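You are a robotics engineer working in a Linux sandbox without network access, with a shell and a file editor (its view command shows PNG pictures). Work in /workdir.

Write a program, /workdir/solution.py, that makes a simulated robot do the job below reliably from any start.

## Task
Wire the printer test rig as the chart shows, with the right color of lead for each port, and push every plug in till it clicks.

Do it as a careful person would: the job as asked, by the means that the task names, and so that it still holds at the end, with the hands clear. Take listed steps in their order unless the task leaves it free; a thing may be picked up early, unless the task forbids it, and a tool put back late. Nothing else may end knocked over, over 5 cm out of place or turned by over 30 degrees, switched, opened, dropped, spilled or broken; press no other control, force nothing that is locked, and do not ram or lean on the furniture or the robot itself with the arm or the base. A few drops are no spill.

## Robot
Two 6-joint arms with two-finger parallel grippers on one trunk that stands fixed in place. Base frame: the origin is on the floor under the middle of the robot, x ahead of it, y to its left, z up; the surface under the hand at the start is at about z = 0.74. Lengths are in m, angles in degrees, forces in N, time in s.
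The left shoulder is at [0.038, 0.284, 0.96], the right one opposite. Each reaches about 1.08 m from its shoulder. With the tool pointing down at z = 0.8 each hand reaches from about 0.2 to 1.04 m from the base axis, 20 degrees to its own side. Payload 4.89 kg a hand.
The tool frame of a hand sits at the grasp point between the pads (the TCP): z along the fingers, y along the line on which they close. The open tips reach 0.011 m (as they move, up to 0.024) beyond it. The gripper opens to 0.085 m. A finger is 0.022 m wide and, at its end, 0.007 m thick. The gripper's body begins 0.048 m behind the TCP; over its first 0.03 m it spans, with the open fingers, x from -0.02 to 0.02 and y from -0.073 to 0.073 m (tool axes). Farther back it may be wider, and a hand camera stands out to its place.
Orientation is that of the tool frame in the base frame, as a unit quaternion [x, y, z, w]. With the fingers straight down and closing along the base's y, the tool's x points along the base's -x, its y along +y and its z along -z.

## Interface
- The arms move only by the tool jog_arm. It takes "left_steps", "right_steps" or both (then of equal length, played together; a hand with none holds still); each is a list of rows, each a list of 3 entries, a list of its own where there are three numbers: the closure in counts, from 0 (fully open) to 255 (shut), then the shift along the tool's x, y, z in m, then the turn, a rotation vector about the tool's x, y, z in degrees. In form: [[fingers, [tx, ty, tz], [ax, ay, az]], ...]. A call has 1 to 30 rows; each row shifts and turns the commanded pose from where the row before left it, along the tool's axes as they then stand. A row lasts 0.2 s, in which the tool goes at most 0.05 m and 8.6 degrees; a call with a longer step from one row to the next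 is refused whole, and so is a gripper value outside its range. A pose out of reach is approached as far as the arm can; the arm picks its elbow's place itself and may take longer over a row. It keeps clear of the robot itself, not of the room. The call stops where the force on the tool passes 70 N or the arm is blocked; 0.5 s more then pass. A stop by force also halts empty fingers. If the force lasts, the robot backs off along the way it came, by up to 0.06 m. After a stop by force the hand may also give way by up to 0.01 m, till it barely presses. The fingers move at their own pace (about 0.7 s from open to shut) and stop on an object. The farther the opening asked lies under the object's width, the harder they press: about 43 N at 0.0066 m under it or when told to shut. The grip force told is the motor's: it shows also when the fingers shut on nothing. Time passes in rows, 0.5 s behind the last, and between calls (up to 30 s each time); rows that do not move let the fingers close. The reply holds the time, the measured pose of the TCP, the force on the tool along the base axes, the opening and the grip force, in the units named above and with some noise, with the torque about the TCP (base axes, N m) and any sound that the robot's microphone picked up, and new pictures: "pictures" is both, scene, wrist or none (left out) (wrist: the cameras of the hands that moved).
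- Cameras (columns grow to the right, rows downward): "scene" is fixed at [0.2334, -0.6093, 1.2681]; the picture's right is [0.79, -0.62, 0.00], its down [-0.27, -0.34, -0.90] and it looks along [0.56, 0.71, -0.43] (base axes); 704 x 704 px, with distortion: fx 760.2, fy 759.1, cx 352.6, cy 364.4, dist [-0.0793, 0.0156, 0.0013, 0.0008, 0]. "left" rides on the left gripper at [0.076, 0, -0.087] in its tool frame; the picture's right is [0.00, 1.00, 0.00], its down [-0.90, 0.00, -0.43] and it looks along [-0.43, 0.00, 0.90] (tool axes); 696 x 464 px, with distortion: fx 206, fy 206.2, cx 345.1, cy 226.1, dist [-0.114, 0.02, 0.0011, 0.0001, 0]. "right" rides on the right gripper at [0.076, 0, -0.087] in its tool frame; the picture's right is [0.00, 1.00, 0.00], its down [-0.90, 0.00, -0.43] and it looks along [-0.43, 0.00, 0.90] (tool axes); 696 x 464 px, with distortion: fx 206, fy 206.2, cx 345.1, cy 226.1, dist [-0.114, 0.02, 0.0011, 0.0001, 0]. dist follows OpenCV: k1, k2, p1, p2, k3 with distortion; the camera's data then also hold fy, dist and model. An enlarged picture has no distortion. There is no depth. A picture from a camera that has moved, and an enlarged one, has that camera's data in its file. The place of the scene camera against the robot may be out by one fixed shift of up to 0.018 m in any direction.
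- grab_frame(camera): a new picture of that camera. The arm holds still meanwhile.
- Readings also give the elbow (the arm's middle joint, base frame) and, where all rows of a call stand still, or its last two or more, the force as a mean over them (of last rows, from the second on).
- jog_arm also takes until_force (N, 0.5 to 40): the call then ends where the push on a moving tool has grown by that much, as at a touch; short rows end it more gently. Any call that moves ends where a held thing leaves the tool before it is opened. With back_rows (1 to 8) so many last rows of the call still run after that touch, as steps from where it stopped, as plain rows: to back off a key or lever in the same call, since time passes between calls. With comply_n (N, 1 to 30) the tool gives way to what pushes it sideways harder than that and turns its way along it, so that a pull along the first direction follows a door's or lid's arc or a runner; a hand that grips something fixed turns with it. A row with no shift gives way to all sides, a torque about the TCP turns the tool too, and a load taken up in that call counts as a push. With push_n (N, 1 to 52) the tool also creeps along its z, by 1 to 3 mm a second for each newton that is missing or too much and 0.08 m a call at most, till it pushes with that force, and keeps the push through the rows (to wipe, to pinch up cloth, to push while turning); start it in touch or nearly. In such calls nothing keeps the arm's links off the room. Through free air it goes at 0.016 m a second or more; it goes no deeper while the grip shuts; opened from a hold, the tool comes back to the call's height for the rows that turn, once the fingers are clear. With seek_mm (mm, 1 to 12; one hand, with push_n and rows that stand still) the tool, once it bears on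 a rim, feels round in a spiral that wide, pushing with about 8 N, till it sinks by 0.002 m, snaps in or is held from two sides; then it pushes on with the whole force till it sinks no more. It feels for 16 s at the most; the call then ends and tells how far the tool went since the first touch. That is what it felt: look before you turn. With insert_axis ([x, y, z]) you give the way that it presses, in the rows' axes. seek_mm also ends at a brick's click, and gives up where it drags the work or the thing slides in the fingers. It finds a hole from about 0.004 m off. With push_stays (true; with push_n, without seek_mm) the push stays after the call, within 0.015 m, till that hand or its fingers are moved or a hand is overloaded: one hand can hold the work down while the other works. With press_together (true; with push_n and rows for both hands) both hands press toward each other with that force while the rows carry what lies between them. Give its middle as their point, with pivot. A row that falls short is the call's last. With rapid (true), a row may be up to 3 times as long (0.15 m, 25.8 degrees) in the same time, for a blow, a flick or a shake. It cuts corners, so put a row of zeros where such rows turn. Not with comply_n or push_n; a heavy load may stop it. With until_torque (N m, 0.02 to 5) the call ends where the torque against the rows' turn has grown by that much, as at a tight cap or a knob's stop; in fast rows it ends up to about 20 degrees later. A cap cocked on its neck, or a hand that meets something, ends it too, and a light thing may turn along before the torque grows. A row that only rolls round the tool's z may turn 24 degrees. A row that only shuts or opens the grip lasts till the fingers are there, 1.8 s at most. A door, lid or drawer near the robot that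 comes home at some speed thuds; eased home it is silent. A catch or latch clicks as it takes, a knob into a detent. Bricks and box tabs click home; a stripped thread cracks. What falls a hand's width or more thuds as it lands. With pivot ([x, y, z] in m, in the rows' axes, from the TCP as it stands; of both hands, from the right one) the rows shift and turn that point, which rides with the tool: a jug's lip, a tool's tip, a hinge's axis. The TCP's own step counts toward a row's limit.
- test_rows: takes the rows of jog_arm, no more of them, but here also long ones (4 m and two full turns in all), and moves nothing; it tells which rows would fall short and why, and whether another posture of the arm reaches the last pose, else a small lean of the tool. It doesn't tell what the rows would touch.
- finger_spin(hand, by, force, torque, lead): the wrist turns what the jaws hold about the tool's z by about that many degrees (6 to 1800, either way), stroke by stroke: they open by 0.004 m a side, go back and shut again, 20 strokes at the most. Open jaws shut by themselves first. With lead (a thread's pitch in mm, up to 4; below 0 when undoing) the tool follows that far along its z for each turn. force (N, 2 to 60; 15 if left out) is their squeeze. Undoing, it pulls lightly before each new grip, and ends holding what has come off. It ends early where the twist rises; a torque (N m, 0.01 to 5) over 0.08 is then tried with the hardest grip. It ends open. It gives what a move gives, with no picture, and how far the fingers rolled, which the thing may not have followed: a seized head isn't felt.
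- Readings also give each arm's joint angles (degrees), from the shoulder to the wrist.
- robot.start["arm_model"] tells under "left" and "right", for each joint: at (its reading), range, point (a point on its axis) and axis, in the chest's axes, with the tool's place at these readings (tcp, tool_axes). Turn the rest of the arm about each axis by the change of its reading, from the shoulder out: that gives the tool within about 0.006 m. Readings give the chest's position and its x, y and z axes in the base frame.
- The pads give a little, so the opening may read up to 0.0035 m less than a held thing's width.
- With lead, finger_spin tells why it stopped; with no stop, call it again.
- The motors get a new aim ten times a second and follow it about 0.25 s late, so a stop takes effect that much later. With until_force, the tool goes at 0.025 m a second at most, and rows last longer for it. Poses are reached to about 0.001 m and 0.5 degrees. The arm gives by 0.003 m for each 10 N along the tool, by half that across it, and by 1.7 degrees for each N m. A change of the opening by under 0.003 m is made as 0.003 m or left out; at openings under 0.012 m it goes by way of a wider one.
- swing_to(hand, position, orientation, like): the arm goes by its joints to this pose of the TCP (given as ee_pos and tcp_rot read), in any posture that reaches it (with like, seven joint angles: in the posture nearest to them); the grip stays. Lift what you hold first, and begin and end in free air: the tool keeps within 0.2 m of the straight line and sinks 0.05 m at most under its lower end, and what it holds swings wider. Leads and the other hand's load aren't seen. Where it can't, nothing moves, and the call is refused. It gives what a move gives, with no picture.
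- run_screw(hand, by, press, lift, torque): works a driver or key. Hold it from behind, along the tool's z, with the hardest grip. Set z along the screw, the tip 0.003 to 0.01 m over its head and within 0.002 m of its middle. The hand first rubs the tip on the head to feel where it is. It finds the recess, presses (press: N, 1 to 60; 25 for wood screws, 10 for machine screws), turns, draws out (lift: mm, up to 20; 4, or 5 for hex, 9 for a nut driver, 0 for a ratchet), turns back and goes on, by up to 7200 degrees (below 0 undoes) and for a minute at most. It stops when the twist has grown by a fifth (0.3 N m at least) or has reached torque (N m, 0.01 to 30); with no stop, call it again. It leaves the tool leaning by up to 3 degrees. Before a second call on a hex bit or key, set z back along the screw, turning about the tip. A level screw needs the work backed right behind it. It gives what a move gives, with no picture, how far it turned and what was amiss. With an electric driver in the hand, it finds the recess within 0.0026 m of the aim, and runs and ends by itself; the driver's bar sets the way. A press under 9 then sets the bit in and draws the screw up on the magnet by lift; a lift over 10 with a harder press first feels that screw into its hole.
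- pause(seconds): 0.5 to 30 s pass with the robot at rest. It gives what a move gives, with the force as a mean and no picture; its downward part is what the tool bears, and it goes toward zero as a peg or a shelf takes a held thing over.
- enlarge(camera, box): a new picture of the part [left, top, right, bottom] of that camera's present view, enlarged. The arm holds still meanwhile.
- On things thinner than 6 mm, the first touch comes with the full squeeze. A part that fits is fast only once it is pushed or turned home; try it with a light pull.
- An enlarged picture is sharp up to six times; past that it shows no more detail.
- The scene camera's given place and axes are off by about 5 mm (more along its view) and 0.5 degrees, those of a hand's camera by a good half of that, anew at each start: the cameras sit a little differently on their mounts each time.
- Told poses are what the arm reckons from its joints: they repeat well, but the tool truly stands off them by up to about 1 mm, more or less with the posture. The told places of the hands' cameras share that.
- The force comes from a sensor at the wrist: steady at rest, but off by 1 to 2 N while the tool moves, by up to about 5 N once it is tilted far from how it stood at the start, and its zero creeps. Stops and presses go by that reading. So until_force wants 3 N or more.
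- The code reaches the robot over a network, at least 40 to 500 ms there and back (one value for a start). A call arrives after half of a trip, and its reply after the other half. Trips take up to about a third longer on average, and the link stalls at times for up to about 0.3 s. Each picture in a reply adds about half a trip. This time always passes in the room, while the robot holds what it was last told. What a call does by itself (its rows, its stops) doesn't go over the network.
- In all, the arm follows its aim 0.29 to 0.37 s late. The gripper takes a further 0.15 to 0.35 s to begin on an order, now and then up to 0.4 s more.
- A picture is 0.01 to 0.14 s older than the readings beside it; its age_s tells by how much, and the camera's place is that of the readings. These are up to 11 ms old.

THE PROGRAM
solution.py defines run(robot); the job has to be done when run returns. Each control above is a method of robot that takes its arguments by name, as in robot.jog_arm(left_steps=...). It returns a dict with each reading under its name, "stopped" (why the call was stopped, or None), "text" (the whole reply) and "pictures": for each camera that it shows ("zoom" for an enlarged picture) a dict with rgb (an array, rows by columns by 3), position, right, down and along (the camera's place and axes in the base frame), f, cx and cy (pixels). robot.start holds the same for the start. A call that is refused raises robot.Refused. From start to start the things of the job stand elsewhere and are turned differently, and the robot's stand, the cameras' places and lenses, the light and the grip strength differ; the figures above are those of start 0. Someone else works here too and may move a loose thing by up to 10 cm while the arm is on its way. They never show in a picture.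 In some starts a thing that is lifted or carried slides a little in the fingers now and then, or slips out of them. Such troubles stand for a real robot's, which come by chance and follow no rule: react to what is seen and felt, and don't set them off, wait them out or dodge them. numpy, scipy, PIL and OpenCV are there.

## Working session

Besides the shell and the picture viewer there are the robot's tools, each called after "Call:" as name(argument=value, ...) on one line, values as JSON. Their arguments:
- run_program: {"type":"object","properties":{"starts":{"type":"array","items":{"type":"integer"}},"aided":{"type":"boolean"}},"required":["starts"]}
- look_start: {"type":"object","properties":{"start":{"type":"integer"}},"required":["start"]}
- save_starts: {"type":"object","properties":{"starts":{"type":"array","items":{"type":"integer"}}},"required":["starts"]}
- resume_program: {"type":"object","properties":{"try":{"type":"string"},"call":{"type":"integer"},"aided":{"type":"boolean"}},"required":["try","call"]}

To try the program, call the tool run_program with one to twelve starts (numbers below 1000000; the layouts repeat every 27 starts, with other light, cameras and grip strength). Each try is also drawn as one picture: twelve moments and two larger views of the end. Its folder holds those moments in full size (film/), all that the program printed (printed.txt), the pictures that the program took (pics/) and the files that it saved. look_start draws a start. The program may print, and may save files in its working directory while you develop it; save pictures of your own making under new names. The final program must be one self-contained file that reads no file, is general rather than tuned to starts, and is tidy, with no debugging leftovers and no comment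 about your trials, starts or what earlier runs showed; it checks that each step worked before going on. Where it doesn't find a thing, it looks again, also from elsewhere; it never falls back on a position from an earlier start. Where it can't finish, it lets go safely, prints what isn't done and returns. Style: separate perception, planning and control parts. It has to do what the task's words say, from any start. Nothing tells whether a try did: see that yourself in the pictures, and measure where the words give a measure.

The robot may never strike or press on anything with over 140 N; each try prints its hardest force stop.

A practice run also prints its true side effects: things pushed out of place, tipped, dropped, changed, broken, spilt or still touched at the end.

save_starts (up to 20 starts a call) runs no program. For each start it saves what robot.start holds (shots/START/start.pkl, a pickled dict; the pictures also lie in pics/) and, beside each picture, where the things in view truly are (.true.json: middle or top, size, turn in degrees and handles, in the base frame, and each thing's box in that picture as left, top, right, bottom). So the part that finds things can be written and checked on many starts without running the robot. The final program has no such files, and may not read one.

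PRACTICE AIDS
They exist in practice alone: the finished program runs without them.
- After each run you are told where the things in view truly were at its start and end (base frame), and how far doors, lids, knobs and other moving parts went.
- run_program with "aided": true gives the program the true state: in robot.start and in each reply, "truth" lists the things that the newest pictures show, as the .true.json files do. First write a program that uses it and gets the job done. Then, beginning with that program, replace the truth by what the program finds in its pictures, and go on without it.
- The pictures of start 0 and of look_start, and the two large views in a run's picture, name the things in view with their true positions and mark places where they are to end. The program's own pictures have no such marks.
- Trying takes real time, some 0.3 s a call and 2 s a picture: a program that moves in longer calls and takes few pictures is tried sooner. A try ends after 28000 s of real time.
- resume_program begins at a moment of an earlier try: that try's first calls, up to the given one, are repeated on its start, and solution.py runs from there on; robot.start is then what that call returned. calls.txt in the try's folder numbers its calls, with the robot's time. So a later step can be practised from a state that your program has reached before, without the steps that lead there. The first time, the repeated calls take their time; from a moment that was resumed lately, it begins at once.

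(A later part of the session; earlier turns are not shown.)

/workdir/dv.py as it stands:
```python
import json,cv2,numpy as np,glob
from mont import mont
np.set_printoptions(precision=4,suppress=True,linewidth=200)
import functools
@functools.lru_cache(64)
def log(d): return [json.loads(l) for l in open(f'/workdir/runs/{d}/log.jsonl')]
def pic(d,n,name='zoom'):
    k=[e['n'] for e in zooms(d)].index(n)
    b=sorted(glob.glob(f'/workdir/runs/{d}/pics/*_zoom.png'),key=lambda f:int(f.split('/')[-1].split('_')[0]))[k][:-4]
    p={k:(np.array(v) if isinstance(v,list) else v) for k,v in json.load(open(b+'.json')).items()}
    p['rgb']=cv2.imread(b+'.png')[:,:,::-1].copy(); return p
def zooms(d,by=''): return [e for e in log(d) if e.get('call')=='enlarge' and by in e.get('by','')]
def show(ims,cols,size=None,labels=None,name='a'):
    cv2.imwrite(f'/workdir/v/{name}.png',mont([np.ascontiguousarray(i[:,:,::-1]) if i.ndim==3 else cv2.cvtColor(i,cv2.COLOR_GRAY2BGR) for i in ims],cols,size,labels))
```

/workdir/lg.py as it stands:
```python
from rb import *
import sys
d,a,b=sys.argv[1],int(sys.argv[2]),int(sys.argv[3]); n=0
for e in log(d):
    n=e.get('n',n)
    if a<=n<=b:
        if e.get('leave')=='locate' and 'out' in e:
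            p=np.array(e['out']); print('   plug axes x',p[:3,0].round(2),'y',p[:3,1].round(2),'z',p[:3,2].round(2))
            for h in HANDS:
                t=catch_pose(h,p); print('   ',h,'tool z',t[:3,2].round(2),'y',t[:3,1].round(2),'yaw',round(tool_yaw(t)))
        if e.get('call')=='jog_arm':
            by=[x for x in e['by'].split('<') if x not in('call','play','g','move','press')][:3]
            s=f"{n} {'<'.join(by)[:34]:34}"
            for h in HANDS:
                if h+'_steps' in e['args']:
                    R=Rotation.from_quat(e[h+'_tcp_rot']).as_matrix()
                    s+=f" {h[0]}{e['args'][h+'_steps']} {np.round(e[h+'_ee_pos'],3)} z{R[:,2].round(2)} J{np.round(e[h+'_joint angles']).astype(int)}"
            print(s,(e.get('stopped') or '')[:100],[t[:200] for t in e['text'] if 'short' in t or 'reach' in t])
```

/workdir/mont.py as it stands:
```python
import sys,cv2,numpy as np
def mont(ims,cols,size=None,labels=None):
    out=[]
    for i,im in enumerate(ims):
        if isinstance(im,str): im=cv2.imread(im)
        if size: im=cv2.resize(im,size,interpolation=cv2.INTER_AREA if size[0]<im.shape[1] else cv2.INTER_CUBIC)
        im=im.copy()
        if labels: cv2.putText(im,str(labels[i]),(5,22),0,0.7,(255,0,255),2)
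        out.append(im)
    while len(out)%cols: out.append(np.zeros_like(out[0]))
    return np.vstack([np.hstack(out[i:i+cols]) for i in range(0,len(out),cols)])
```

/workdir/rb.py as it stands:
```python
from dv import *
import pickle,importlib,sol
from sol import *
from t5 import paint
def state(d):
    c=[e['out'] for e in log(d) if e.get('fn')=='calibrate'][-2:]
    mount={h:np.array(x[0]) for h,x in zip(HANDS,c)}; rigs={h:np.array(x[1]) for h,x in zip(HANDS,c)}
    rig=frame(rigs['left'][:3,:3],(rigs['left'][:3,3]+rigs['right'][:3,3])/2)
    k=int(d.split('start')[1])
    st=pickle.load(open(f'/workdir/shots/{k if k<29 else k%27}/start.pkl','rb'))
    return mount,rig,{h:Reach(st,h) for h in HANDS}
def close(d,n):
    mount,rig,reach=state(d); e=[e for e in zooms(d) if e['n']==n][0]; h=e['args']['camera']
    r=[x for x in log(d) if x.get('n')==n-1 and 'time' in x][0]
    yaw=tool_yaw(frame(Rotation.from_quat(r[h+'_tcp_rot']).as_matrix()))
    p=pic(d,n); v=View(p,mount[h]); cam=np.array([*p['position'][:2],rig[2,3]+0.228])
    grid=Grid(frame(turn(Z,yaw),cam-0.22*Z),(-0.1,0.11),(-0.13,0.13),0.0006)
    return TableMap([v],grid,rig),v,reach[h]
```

```bash
cd /workdir && grep -vE "^[0-9]+ [0-9.]+ s (jog_arm|pause|enlarge)$" runs/027_start120/calls.txt | cut -c1-260 | head -60; echo; ls runs/027_start120/film; cat src/z_dev.py; cat build.py
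```

```text
00_0s.png
01_23s.png
02_59s.png
03_86s.png
04_119s.png
05_162s.png
06_218s.png
07_269s.png
08_334s.png
09_421s.png
10_560s.png
11_666s.png

import json as _json, sys as _sys, time as _time, traceback as _tb
_log=open('log.jsonl','w')
def _enc(o):
    return np.round(o,5).tolist() if isinstance(o,np.ndarray) else (float(o) if isinstance(o,(np.floating,np.integer,np.bool_)) else str(o))
def note(**k): _log.write(_json.dumps(k,default=_enc)+'\n'); _log.flush()
class _Rec:
    def __init__(s,r):
        s._r=r; s.start=r.start; s.Refused=r.Refused; s.n=0; s.t=_time.process_time()
        note(n=0,truth=r.start.get('truth'))
    def __getattr__(s,name):
        f=getattr(s._r,name)
        def g(**k):
            st=[]; fr=_sys._getframe(1)
            while fr and fr.f_code.co_name!='run':
                if not fr.f_code.co_name.startswith(('<','_')): st.append(fr.f_code.co_name)
                fr=fr.f_back
            cpu=_time.process_time()-s.t; s.n+=1
            try: rep=f(**k)
            except s.Refused as e:
                note(n=s.n,call=name,refused=str(e)); raise
            s.t=_time.process_time()
            note(n=s.n,call=name,by='<'.join(st),cpu=round(cpu,2),args={a:(len(v) if a.endswith('steps') else v) for a,v in k.items()},
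                 **{a:v for a,v in rep.items() if a not in ('pictures','text','chest position','chest axes')},
                 text=[l for l in rep['text'].split('\n') if not l.startswith(('left','right','chest','time'))][:6])
            return rep
        return g
def _trace(*names):
    for nm in names:
        def w(f,nm):
            def g(*a,**k):
                r=f(*a,**k); note(fn=nm,out=r); return r
            return g
        if nm in globals(): globals()[nm]=w(globals()[nm],nm)
_run=run
def run(robot): _run(_Rec(robot))
_trace('next_lead','read_chart','calibrate')
def _tm(cls,*names):
    for nm in names:
        def w(f,nm):
            def g(s,*a,**k):
                note(enter=nm,a=[x for x in a if isinstance(x,(str,int,float,np.ndarray))])
                try: r=f(s,*a,**k)
                except Trouble as e:
                    note(leave=nm,trouble=str(e)); raise
                note(leave=nm,out=getattr(r,'plug',r if not isinstance(r,TableMap) else r.plugs)); return r
            g.__name__=nm
            return g
        if hasattr(cls,nm): setattr(cls,nm,w(getattr(cls,nm),nm))
_tm(Scout,'survey')
_tm(Hands,'close_on','grasp','pinch','put_down')
_tm(Catcher,'catch','locate','give_over','hoist')
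_tm(Plugger,'push_home','rub_in','insert','unplug','press_again','take_seated')
_tm(Job,'wire','back_out','check_plugs')
_tm(Scout,'empty_sockets')
_lc=Scout.look_closely
def _lc2(s,h,c,e):
    t,p=_lc(s,h,c,e); note(fn='close',hand=h,colour=c,out=p); return t,p
Scout.look_closely=_lc2
_home=Plugger.home
def _home2(s,h,k):
    r=_home(s,h,k); note(fn='home',hand=h,socket=k,out=r,bias=s.bias[h]); return r
Plugger.home=_home2
_ri=Plugger.rub_in
def _ri2(s,h,rim):
    if s.arms.reading['stopped']: s.hands.scout.eyes.look(h, place(s.arms.pose(h) @ inverse(GRASP), corners((-0.03, 0.02), (-0.02, 0.02), [0])))
    return _ri(s,h,rim)
Plugger.rub_in=_ri2
import glob,sys
s=''.join(open(f).read() for f in sorted(glob.glob('/workdir/src/[a-y]_*.py'))).rstrip()+'\n'
open('/workdir/sol.py','w').write(s)
if len(sys.argv)>1:
    extra=''.join(open('/workdir/src/'+f).read() for f in sys.argv[1:] if f!='clean')
    open('/workdir/solution.py','w').write(s+extra)
```

View /workdir/runs/027_start120/film.png

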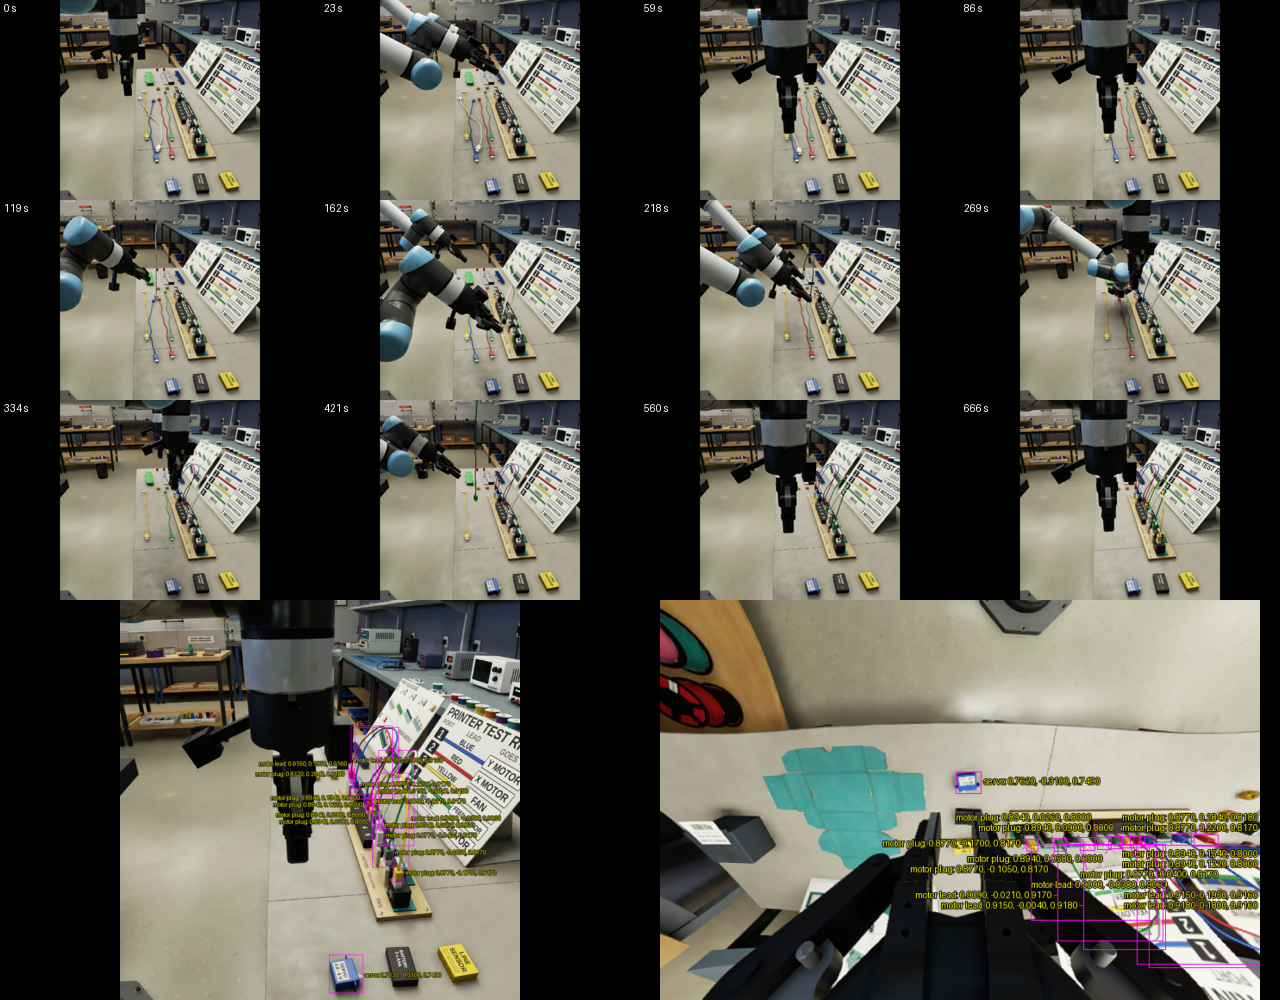

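```bash
cd /workdir && python build.py z_dev.py && md5sum solution.py
```

```text
6a965f7ba00ae071416de051f15c7d7f  solution.py
```

Call:
run_program(starts=[120], aided=true)

```text
start 120: the program ran to its end; ended at 1020 s after 483 calls; force stops 0; side effects: none; picture: runs/029_start120/film.png
truly, at the start (base frame, m): motor lead middle [0.719, 0.042, 0.743]; motor plug middle [0.746, 0.263, 0.746], turned -12.0 degrees; motor plug middle [0.721, -0.181, 0.746], turned -175.0 degrees; motor lead middle [0.781, 0.054, 0.743]; motor plug middle [0.781, 0.277, 0.746], turned 0.0 degrees; motor plug middle [0.781, -0.17, 0.746], turned 180.0 degrees; motor lead middle [0.693, 0.164, 0.743]; motor plug middle [0.693, 0.388, 0.746], turned 0.0 degrees; motor plug middle [0.693, -0.059, 0.746], turned 180.0 degrees; motor lead middle [0.813, 0.15, 0.743]; motor plug middle [0.829, 0.373, 0.746], turned -4.0 degrees; motor plug middle [0.797, -0.072, 0.746], turned 176.0 degrees; motor lead middle [0.724, 0.081, 0.744]; motor plug middle [0.668, 0.295, 0.746], turned 9.0 degrees; motor plug middle [0.735, -0.133, 0.746], turned 161.0 degrees; knurled nut middle [0.79, 0.43, 0.747], turned -90.0 degrees
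truly, at the end (base frame, m): motor lead middle [0.938, 0.186, 0.904]; motor plug middle [0.877, 0.22, 0.818], turned 89.0 degrees; motor plug middle [0.894, 0.154, 0.8], turned 89.0 degrees; motor lead middle [0.933, 0.198, 0.907]; motor plug middle [0.877, 0.284, 0.818], turned 90.0 degrees; motor plug middle [0.895, 0.122, 0.8], turned 90.0 degrees; motor lead middle [0.904, -0.038, 0.905]; motor plug middle [0.894, 0.09, 0.799], turned 89.0 degrees; motor plug middle [0.877, -0.17, 0.818], turned 90.0 degrees; motor lead middle [0.913, -0.022, 0.916]; motor plug middle [0.894, 0.058, 0.8], turned 91.0 degrees; motor plug middle [0.877, -0.105, 0.817], turned 90.0 degrees; motor lead middle [0.919, -0.005, 0.916]; motor plug middle [0.894, 0.026, 0.8], turned 90.0 degrees; motor plug middle [0.877, -0.04, 0.818], turned 90.0 degrees; servo middle [0.762, -0.31, 0.749], turned -84.0 degrees
With the blue lead, a move was cut short (stopped in row 7 (right hand): the held thing left the tool; the commanded pose is now the measured one).
With the blue lead, a plug did not click into its socket.
With the blue lead, a plug did not click into its socket.
With the red lead, a move was cut short (stopped in row 9 (left hand): the held thing left the tool; the commanded pose is now the measured one).
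All leads are wired.
```

```bash
cd /workdir && python build.py clean && md5sum solution.py final_candidate_1.py && python ev.py 029_start120 && python - <<'E'
from dv import *
for e in log('029_start120'):
    if e.get('call')=='jog_arm':
        f=max(np.linalg.norm(e[h+'_wrist_force']) for h in ('left','right'))
        if (e.get('stopped') and 'as much as was asked' not in e['stopped']) or f>36:
            print(e['n'],e['time'],e['by'],round(f,1),e.get('stopped'),e.get('heard'))
E
```

```text
dd595256df8f3e2cc807c08dbc3ec9ae  solution.py
dd595256df8f3e2cc807c08dbc3ec9ae  final_candidate_1.py

#30 WIRE white l#33(0.666,0.306,98) c+ r#40(0.733,-0.158,-108) catch#40 r+ p+ r+ p+ 
#100 WIRE blue l#103(0.747,0.274,78) c+ r#110(0.724,-0.207,-85) c+ !! a move was cut short (stopped in row 7 (right hand): the held thing le 
#114 BACK_OUT blue 
#116 WIRE blue catch#116 r- r- r+ p- unplug#164 !! a plug did not click into its socket 
#165 BACK_OUT blue 
#166 WIRE blue give_over#166 catch#170 r+ p+ r- r- r+ p- unplug#223 !! a plug did not click into its socket 
#224 BACK_OUT blue unplug#227 
#232 WIRE blue give_over#232 catch#236 r+ p+ r+ p+ 
#292 WIRE red l#295(0.781,0.288,88) c+ r#302(0.782,-0.200,-92) c+ !! a move was cut short (stopped in row 9 (left hand): the held thing lef 
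#307 BACK_OUT red 
#308 WIRE red catch#308 r+ p+ r+ p+ 
#369 WIRE green l#372(0.830,0.385,84) c+ r#379(0.795,-0.102,-96) catch#379 r+ p+ r+ p+ 
#440 WIRE yellow l#443(0.692,0.399,90) c+ r#450(0.694,-0.088,-92) c+ r+ p+ r+ p+ check_plugs#473 
114 214.6 call<play<move<carry<lift<grasp<g<take_up<gather<wire<g<attempt<work 0.8 stopped in row 7 (right hand): the held thing left the tool; the commanded pose is now the measured one None
307 645.2 call<play<move<carry<wire<g<attempt<work 1.6 stopped in row 9 (left hand): the held thing left the tool; the commanded pose is now the measured one thud
```

```bash
cd /workdir && python - <<'E'
L=[l.split() for l in open('runs/027_start120/calls.txt')]
p=0;out=''
for l in L:
    n,t,c=int(l[0]),float(l[1]),l[3]
    if c=='enlarge': out+=f' E{n}'
    elif c=='pause': out+=' .'
    else: out+=f' [{n}:{t-p:.1f}]'
    p=t
print(out)
E
python lg.py 029_start120 75 96 | cut -c1-60;  python - <<'E'
from dv import *
p=0
for e in log('029_start120'):
    if 'time' in e:
        if 68<=e['n']<=95 or 440<=e['n']<=474: print(e['n'],f"{e['time']-p:.1f}",e['by'][:50],e.get('heard'))
        p=e['time']
E
```

```text
 [1:1.6] . E3 E4 [5:3.1] . E7 E8 [9:2.2] . E11 E12 [13:2.1] . E15 E16 [17:2.0] . E19 E20 [21:3.3] . E23 E24 [25:3.4] . E27 E28 E29 E30 [31:4.5] . E33 [34:2.8] [35:2.1] [36:1.4] [37:2.7] [38:2.6] . E40 [41:3.5] [42:6.9] [43:6.8] [44:6.9] [45:6.8] [46:6.7] [47:3.5] . . E50 [51:2.1] . . E54 [55:2.2] . . E58 [59:2.6] . [61:1.1] . . E64 [65:2.3] . . E68 [69:2.2] . . E72 [73:7.1] [74:2.2] [75:1.5] [76:6.2] [77:2.2] [78:2.2] [79:5.2] [80:2.2] [81:1.5] [82:1.8] [83:1.5] [84:3.1] [85:3.2] [86:2.5] [87:5.2] [88:2.1] [89:1.3] [90:1.4] [91:1.4] [92:1.5] [93:2.0] . E95 E96 E97 E98 [99:4.8] . E101 [102:2.5] [103:2.1] [104:1.4] [105:2.7] [106:3.3] .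 E108 [109:2.8] [110:2.1] [111:1.6] [112:2.7] [113:4.6] [114:2.0] [115:2.4] [116:5.3] [117:2.0] [118:1.5] [119:1.4] [120:1.4] [121:2.9] [122:3.3] [123:2.0] [124:5.2] [125:2.3] [126:1.2] [127:1.4] [128:1.5] [129:1.7] [130:3.4] . E132 E133 E134 E135 [136:4.7] . E138 [139:2.4] [140:2.1] [141:1.6] [142:2.6] [143:4.2] . E145 [146:2.5] [147:2.1] [148:1.4] [149:2.7] [150:4.7] [151:2.1] [152:2.4] [153:5.3] [154:1.8] [155:1.3] [156:1.4] [157:1.5] [158:2.4] [159:2.7] [160:2.3] [161:5.3] [162:2.0] [163:1.2] [164:1.9] [165:1.5] [166:1.6] [167:2.4] . E169 E170 E171 E172 [173:4.8] . E175 [176:2.6] [177:2.0] [178:1.5] [179:2.6] [180:3.1] . E182 [183:3.4] [184:6.9] [185:6.8] [186:6.9] [187:6.8] [188:6.9] [189:1.2] [190:3.4] . . E193 [194:2.2] . . E197 [198:2.1] . . E201 [202:2.5] . [204:1.0] . . E207 [208:2.2] . . E211 [212:2.1] . . E215 [216:6.3] [217:2.3] [218:1.6] [219:6.0] [220:2.3] [221:2.3] [222:5.3] [223:1.4] [224:5.7] [225:1.4] [226:5.4] [227:2.1] [228:1.8] [229:1.3] [230:1.2] [231:1.4] [232:1.5] [233:2.6] [234:2.5] [235:2.4] [236:5.2] [237:1.9] [238:1.2] [239:1.9] [240:1.5] [241:1.4] [242:2.1] . E244 E245 E246 E247 [248:3.6] [249:3.2] . E251 [252:2.5] [253:2.1] [254:1.4] [255:2.6] [256:1.5] [257:6.8] [258:6.9] [259:6.9] [260:6.8] [261:6.8] [262:1.9] [263:3.4] . . E266 [267:2.2] . . E270 [271:2.2] . . E274 [275:2.5] . [277:1.0] . . E280 [281:2.3] . . E284 [285:2.2] . . E288 [289:6.4] [290:2.2] [291:1.7] [292:6.0] [293:2.3] [294:2.3] [295:5.1] [296:2.0] [297:1.5] [298:1.8] [299:1.5] [300:2.3] [301:2.0] [302:2.0] [303:5.5] [304:2.0] [305:1.4] [306:2.2] [307:1.4] [308:1.5] [309:2.1] . E311 E312 [313:1.5] . E315 E316 [317:3.1] [318:2.2]
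75 grip<close_in<catch                r1 [0.724 0.033 0.897]
76 carry<wire<attempt                 l27 [0.773 0.024 0.92 
77 carry<insert<wire                  l7 [0.874 0.026 0.835]
78 feel<find_hole<insert              l8 [0.874 0.026 0.82 ]
80 rub_in<find_hole<insert            l22 [0.874 0.026 0.818
81 push_home<insert<wire              l6 [0.873 0.026 0.813]
82 push_home<insert<wire              l3 [0.874 0.026 0.813]
83 grip<release<insert                l1 [0.873 0.026 0.813]
84 release<insert<wire                l3 [0.845 0.025 0.84 ]
85 carry<wire<attempt                 l11 [0.693 0.26  0.999
86 carry<insert<wire                  r12 [ 0.858 -0.041  0.
87 feel<find_hole<insert              r8 [ 0.857 -0.04   0.8
89 rub_in<find_hole<insert            r22 [ 0.857 -0.04   0.
90 push_home<insert<wire              r6 [ 0.857 -0.04   0.8
91 push_home<insert<wire              r3 [ 0.857 -0.04   0.8
92 grip<release<insert                r1 [ 0.857 -0.041  0.8
93 release<insert<wire                r3 [ 0.829 -0.041  0.8
94 wire<attempt<work                  r3 [ 0.744 -0.039  0.9
95 go_and_rest<survey<look_round      l6 [0.784 0.27  1.02 ]
69 2.3 call<play<move<go_and_rest<look_round_point<locate None
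70 1.2 call<rest<go_and_rest<look_round_point<locate<g<pl None
71 1.1 call<rest<look_round_point<locate<g<plan_catch<cat None
73 7.1 call<play<move<carry<close_in<catch<g<gather<wire< None
74 2.3 call<play<move<carry<close_in<catch<g<gather<wire< None
75 1.4 call<play<grip<close_in<catch<g<gather<wire<g<atte None
76 6.3 call<play<move<carry<wire<g<attempt<work None
77 2.2 call<play<move<carry<insert<g<wire<g<attempt<work None
78 2.4 call<play<feel<find_hole<insert<g<wire<g<attempt<w None
80 5.6 call<play<press<rub_in<g<find_hole<insert<g<wire<g None
81 2.0 call<play<press<push_home<g<insert<g<wire<g<attemp snap
82 1.4 call<play<press<push_home<g<insert<g<wire<g<attemp None
83 1.7 call<play<grip<release<insert<g<wire<g<attempt<wor None
84 1.4 call<play<move<release<insert<g<wire<g<attempt<wor None
85 3.1 call<play<move<carry<wire<g<attempt<work None
86 3.2 call<play<move<carry<insert<g<wire<g<attempt<work None
87 2.4 call<play<feel<find_hole<insert<g<wire<g<attempt<w None
89 5.5 call<play<press<rub_in<g<find_hole<insert<g<wire<g None
90 2.1 call<play<press<push_home<g<insert<g<wire<g<attemp snap
91 1.4 call<play<press<push_home<g<insert<g<wire<g<attemp None
92 1.5 call<play<grip<release<insert<g<wire<g<attempt<wor None
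93 1.4 call<play<move<release<insert<g<wire<g<attempt<wor None
94 1.5 call<play<move<wire<g<attempt<work None
95 2.0 call<play<move<go_and_rest<survey<g<look_round<ins None
441 5.4 call<play<move<travel<look_down<look_closely<grasp None
442 1.2 call<rest<look_down<look_closely<grasp<g<take_up<g None
444 2.6 call<play<move<travel<close_on<g<grasp<g<take_up<g None
445 2.1 call<play<feel<close_on<g<grasp<g<take_up<gather<w None
446 1.4 call<play<grip<close_on<g<grasp<g<take_up<gather<w None
447 2.7 call<play<move<carry<lift<grasp<g<take_up<gather<w None
448 3.2 call<play<move<travel<look_down<look_closely<grasp None
449 1.2 call<rest<look_down<look_closely<grasp<g<take_up<g None
451 2.7 call<play<move<travel<close_on<g<grasp<g<take_up<g None
452 2.0 call<play<feel<close_on<g<grasp<g<take_up<gather<w None
453 1.5 call<play<grip<close_on<g<grasp<g<take_up<gather<w None
454 2.6 call<play<move<carry<lift<grasp<g<take_up<gather<w None
455 4.9 call<play<move<carry<wire<g<attempt<work None
456 2.2 call<play<move<carry<insert<g<wire<g<attempt<work None
457 2.3 call<play<feel<find_hole<insert<g<wire<g<attempt<w None
459 5.2 call<play<press<rub_in<g<find_hole<insert<g<wire<g None
460 2.1 call<play<press<push_home<g<insert<g<wire<g<attemp snap
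461 1.3 call<play<press<push_home<g<insert<g<wire<g<attemp None
462 2.0 call<play<grip<release<insert<g<wire<g<attempt<wor None
463 1.5 call<play<move<release<insert<g<wire<g<attempt<wor None
464 2.2 call<play<move<carry<wire<g<attempt<work None
465 2.1 call<play<move<carry<insert<g<wire<g<attempt<work None
466 2.2 call<play<feel<find_hole<insert<g<wire<g<attempt<w None
468 5.5 call<play<press<rub_in<g<find_hole<insert<g<wire<g None
469 2.1 call<play<press<push_home<g<insert<g<wire<g<attemp snap
470 1.2 call<play<press<push_home<g<insert<g<wire<g<attemp None
471 1.9 call<play<grip<release<insert<g<wire<g<attempt<wor None
472 1.5 call<play<move<release<insert<g<wire<g<attempt<wor None
473 1.4 call<play<move<wire<g<attempt<work None
474 2.3 call<play<move<go_and_rest<empty_sockets<g<check_p None
```

```bash
cd /workdir && cat > solution.py <<'E'
def run(robot):
    s = robot.start
    for k in ("time", "left_ee_pos", "left_tcp_rot", "left_wrist_force", "left_moment", "left_opening", "stopped", "heard"):
        print(k, s.get(k))
E
```

```text
(no output)
```

Call:
resume_program(try="027_start120", call=227)

```text
start 120: the program ran to its end; ended at 475 s after 0 calls; force stops 0; side effects: rig green lead a is still touched; rig green lead b is still touched; picture: runs/030_start120/film.png
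truly, at the start (base frame, m): motor lead middle [0.719, 0.042, 0.743]; motor plug middle [0.746, 0.263, 0.746], turned -12.0 degrees; motor plug middle [0.721, -0.181, 0.746], turned -175.0 degrees; motor lead middle [0.781, 0.054, 0.743]; motor plug middle [0.781, 0.277, 0.746], turned 0.0 degrees; motor plug middle [0.781, -0.17, 0.746], turned 180.0 degrees; motor lead middle [0.693, 0.164, 0.743]; motor plug middle [0.693, 0.388, 0.746], turned 0.0 degrees; motor plug middle [0.693, -0.059, 0.746], turned 180.0 degrees; motor lead middle [0.813, 0.15, 0.743]; motor plug middle [0.829, 0.373, 0.746], turned -4.0 degrees; motor plug middle [0.797, -0.072, 0.746], turned 176.0 degrees; motor lead middle [0.724, 0.081, 0.744]; motor plug middle [0.668, 0.295, 0.746], turned 9.0 degrees; motor plug middle [0.735, -0.133, 0.746], turned 161.0 degrees; knurled nut middle [0.79, 0.43, 0.747], turned -90.0 degrees
truly, at the end (base frame, m): motor lead middle [0.919, 0.179, 0.916]; motor plug middle [0.877, 0.22, 0.817], turned 90.0 degrees; motor plug middle [0.894, 0.154, 0.8], turned 89.0 degrees; motor lead middle [0.916, 0.195, 0.916]; motor plug middle [0.877, 0.283, 0.818], turned 90.0 degrees; motor plug middle [0.895, 0.122, 0.8], turned 90.0 degrees; motor lead middle [0.693, 0.164, 0.743]; motor plug middle [0.693, 0.388, 0.746], turned 0.0 degrees; motor plug middle [0.693, -0.059, 0.746], turned 180.0 degrees; motor lead middle [0.865, -0.058, 0.942]; motor plug middle [0.896, 0.058, 0.803], turned 90.0 degrees; motor plug middle [0.793, -0.192, 0.906], turned 90.0 degrees; motor lead middle [0.915, -0.004, 0.918]; motor plug middle [0.894, 0.026, 0.799], turned 90.0 degrees; motor plug middle [0.877, -0.04, 0.817], turned 91.0 degrees; servo middle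 [0.762, -0.31, 0.749], turned -84.0 degrees
time 475.3
left_ee_pos [0.8755, 0.0579, 0.8168]
left_tcp_rot [-0.003, 0.92, -0.001, 0.392]
left_wrist_force [-2.9, 1.1, 20.6]
left_moment [0.08, -0.3, -0.03]
left_opening 0.016
stopped None
heard None
```

Call:
resume_program(try="027_start120", call=228)

```text
start 120: the program ran to its end; ended at 477 s after 0 calls; force stops 0; side effects: rig green lead a is still touched; rig green lead b is still touched; picture: runs/031_start120/film.png
truly, at the start (base frame, m): motor lead middle [0.719, 0.042, 0.743]; motor plug middle [0.746, 0.263, 0.746], turned -12.0 degrees; motor plug middle [0.721, -0.181, 0.746], turned -175.0 degrees; motor lead middle [0.781, 0.054, 0.743]; motor plug middle [0.781, 0.277, 0.746], turned 0.0 degrees; motor plug middle [0.781, -0.17, 0.746], turned 180.0 degrees; motor lead middle [0.693, 0.164, 0.743]; motor plug middle [0.693, 0.388, 0.746], turned 0.0 degrees; motor plug middle [0.693, -0.059, 0.746], turned 180.0 degrees; motor lead middle [0.813, 0.15, 0.743]; motor plug middle [0.829, 0.373, 0.746], turned -4.0 degrees; motor plug middle [0.797, -0.072, 0.746], turned 176.0 degrees; motor lead middle [0.724, 0.081, 0.744]; motor plug middle [0.668, 0.295, 0.746], turned 9.0 degrees; motor plug middle [0.735, -0.133, 0.746], turned 161.0 degrees; knurled nut middle [0.79, 0.43, 0.747], turned -90.0 degrees
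truly, at the end (base frame, m): motor lead middle [0.919, 0.179, 0.916]; motor plug middle [0.877, 0.22, 0.817], turned 90.0 degrees; motor plug middle [0.894, 0.154, 0.8], turned 89.0 degrees; motor lead middle [0.916, 0.195, 0.916]; motor plug middle [0.877, 0.283, 0.818], turned 90.0 degrees; motor plug middle [0.895, 0.122, 0.8], turned 90.0 degrees; motor lead middle [0.693, 0.164, 0.743]; motor plug middle [0.693, -0.059, 0.746], turned 180.0 degrees; motor lead middle [0.862, -0.057, 0.942]; motor plug middle [0.895, 0.058, 0.801], turned 90.0 degrees; motor plug middle [0.793, -0.192, 0.906], turned 90.0 degrees; motor lead middle [0.915, -0.004, 0.918]; motor plug middle [0.894, 0.026, 0.799], turned 90.0 degrees; motor plug middle [0.877, -0.04, 0.817], turned 91.0 degrees; servo middle [0.762, -0.31, 0.749], turned -84.0 degrees; battery holder middle [0.85, -0.305, 0.748], turned -94.0 degrees
time 477.1
left_ee_pos [0.8752, 0.0577, 0.8135]
left_tcp_rot [-0.004, 0.918, 0.0, 0.396]
left_wrist_force [-3.8, 0.7, 25.0]
left_moment [0.2, -0.47, 0.12]
left_opening 0.016
stopped None
heard None
```

Call:
resume_program(try="027_start120", call=229)

```text
start 120: the program ran to its end; ended at 478 s after 0 calls; force stops 1, the hardest at 70 N; side effects: rig green lead a is still touched; rig green lead b is still touched; picture: runs/032_start120/film.png
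truly, at the start (base frame, m): motor lead middle [0.719, 0.042, 0.743]; motor plug middle [0.746, 0.263, 0.746], turned -12.0 degrees; motor plug middle [0.721, -0.181, 0.746], turned -175.0 degrees; motor lead middle [0.781, 0.054, 0.743]; motor plug middle [0.781, 0.277, 0.746], turned 0.0 degrees; motor plug middle [0.781, -0.17, 0.746], turned 180.0 degrees; motor lead middle [0.693, 0.164, 0.743]; motor plug middle [0.693, 0.388, 0.746], turned 0.0 degrees; motor plug middle [0.693, -0.059, 0.746], turned 180.0 degrees; motor lead middle [0.813, 0.15, 0.743]; motor plug middle [0.829, 0.373, 0.746], turned -4.0 degrees; motor plug middle [0.797, -0.072, 0.746], turned 176.0 degrees; motor lead middle [0.724, 0.081, 0.744]; motor plug middle [0.668, 0.295, 0.746], turned 9.0 degrees; motor plug middle [0.735, -0.133, 0.746], turned 161.0 degrees; knurled nut middle [0.79, 0.43, 0.747], turned -90.0 degrees
truly, at the end (base frame, m): motor lead middle [0.919, 0.179, 0.916]; motor plug middle [0.877, 0.22, 0.817], turned 90.0 degrees; motor plug middle [0.894, 0.154, 0.8], turned 89.0 degrees; motor lead middle [0.916, 0.195, 0.916]; motor plug middle [0.877, 0.283, 0.818], turned 90.0 degrees; motor plug middle [0.895, 0.122, 0.8], turned 90.0 degrees; motor lead middle [0.693, 0.164, 0.743]; motor plug middle [0.693, -0.059, 0.746], turned 180.0 degrees; motor lead middle [0.86, -0.056, 0.941]; motor plug middle [0.895, 0.058, 0.8], turned 90.0 degrees; motor plug middle [0.794, -0.192, 0.905], turned 90.0 degrees; motor lead middle [0.915, -0.004, 0.918]; motor plug middle [0.894, 0.026, 0.799], turned 90.0 degrees; motor plug middle [0.877, -0.04, 0.817], turned 91.0 degrees; servo middle [0.762, -0.31, 0.749], turned -84.0 degrees; battery holder middle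 [0.85, -0.305, 0.748], turned -94.0 degrees
time 478.4
left_ee_pos [0.8744, 0.0577, 0.8113]
left_tcp_rot [-0.004, 0.919, 0.001, 0.394]
left_wrist_force [-2.0, -0.8, 0.7]
left_moment [0.11, 0.04, 0.07]
left_opening 0.016
stopped stopped in row 3 (left hand): the force on the tool passed its limit at 70 N (the readings are from after the stop); the commanded pose is now the measured one
heard snap
```

```bash
cd /workdir && python build.py clean && md5sum solution.py final_candidate_1.py
```

```text
dd595256df8f3e2cc807c08dbc3ec9ae  solution.py
dd595256df8f3e2cc807c08dbc3ec9ae  final_candidate_1.py
```

```bash
cd /workdir && md5sum solution.py final_candidate_1.py runs/027_start120/solution.py && python - <<'E'
import glob,cv2,numpy as np
for name,starts in (('a',range(120,128)),('b',range(128,135))):
    rows=[]
    for s in starts:
        d=glob.glob(f'runs/02[78]_start{s}')[0]
        fs=sorted(glob.glob(d+'/pics/*_zoom.png'))
        t=[cv2.resize(cv2.imread(f),(390,260),interpolation=cv2.INTER_AREA) for f in (fs[11],fs[-2],fs[-1])]
        t=[cv2.rotate(x,cv2.ROTATE_180) for x in t]
        cv2.putText(t[0],str(s),(5,250),0,1.0,(0,0,255),2); rows.append(np.hstack(t))
    cv2.imwrite(f'v/chk2_{name}.png',np.vstack(rows))
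E
cat runs/02[678]_start1*/printed.txt | cut -c1-200 | sed -E 's/With the [a-z]+ lead, //; s/row [0-9]+ \([a-z]+ hand\)//' | sort | uniq -c
```

```text
dd595256df8f3e2cc807c08dbc3ec9ae  solution.py
dd595256df8f3e2cc807c08dbc3ec9ae  final_candidate_1.py
dd595256df8f3e2cc807c08dbc3ec9ae  runs/027_start120/solution.py
     27 All leads are wired.
      4 a move was cut short (stopped in : the held thing left the tool; the commanded pose is now the measured one).
      3 a plug did not click into its socket.
```

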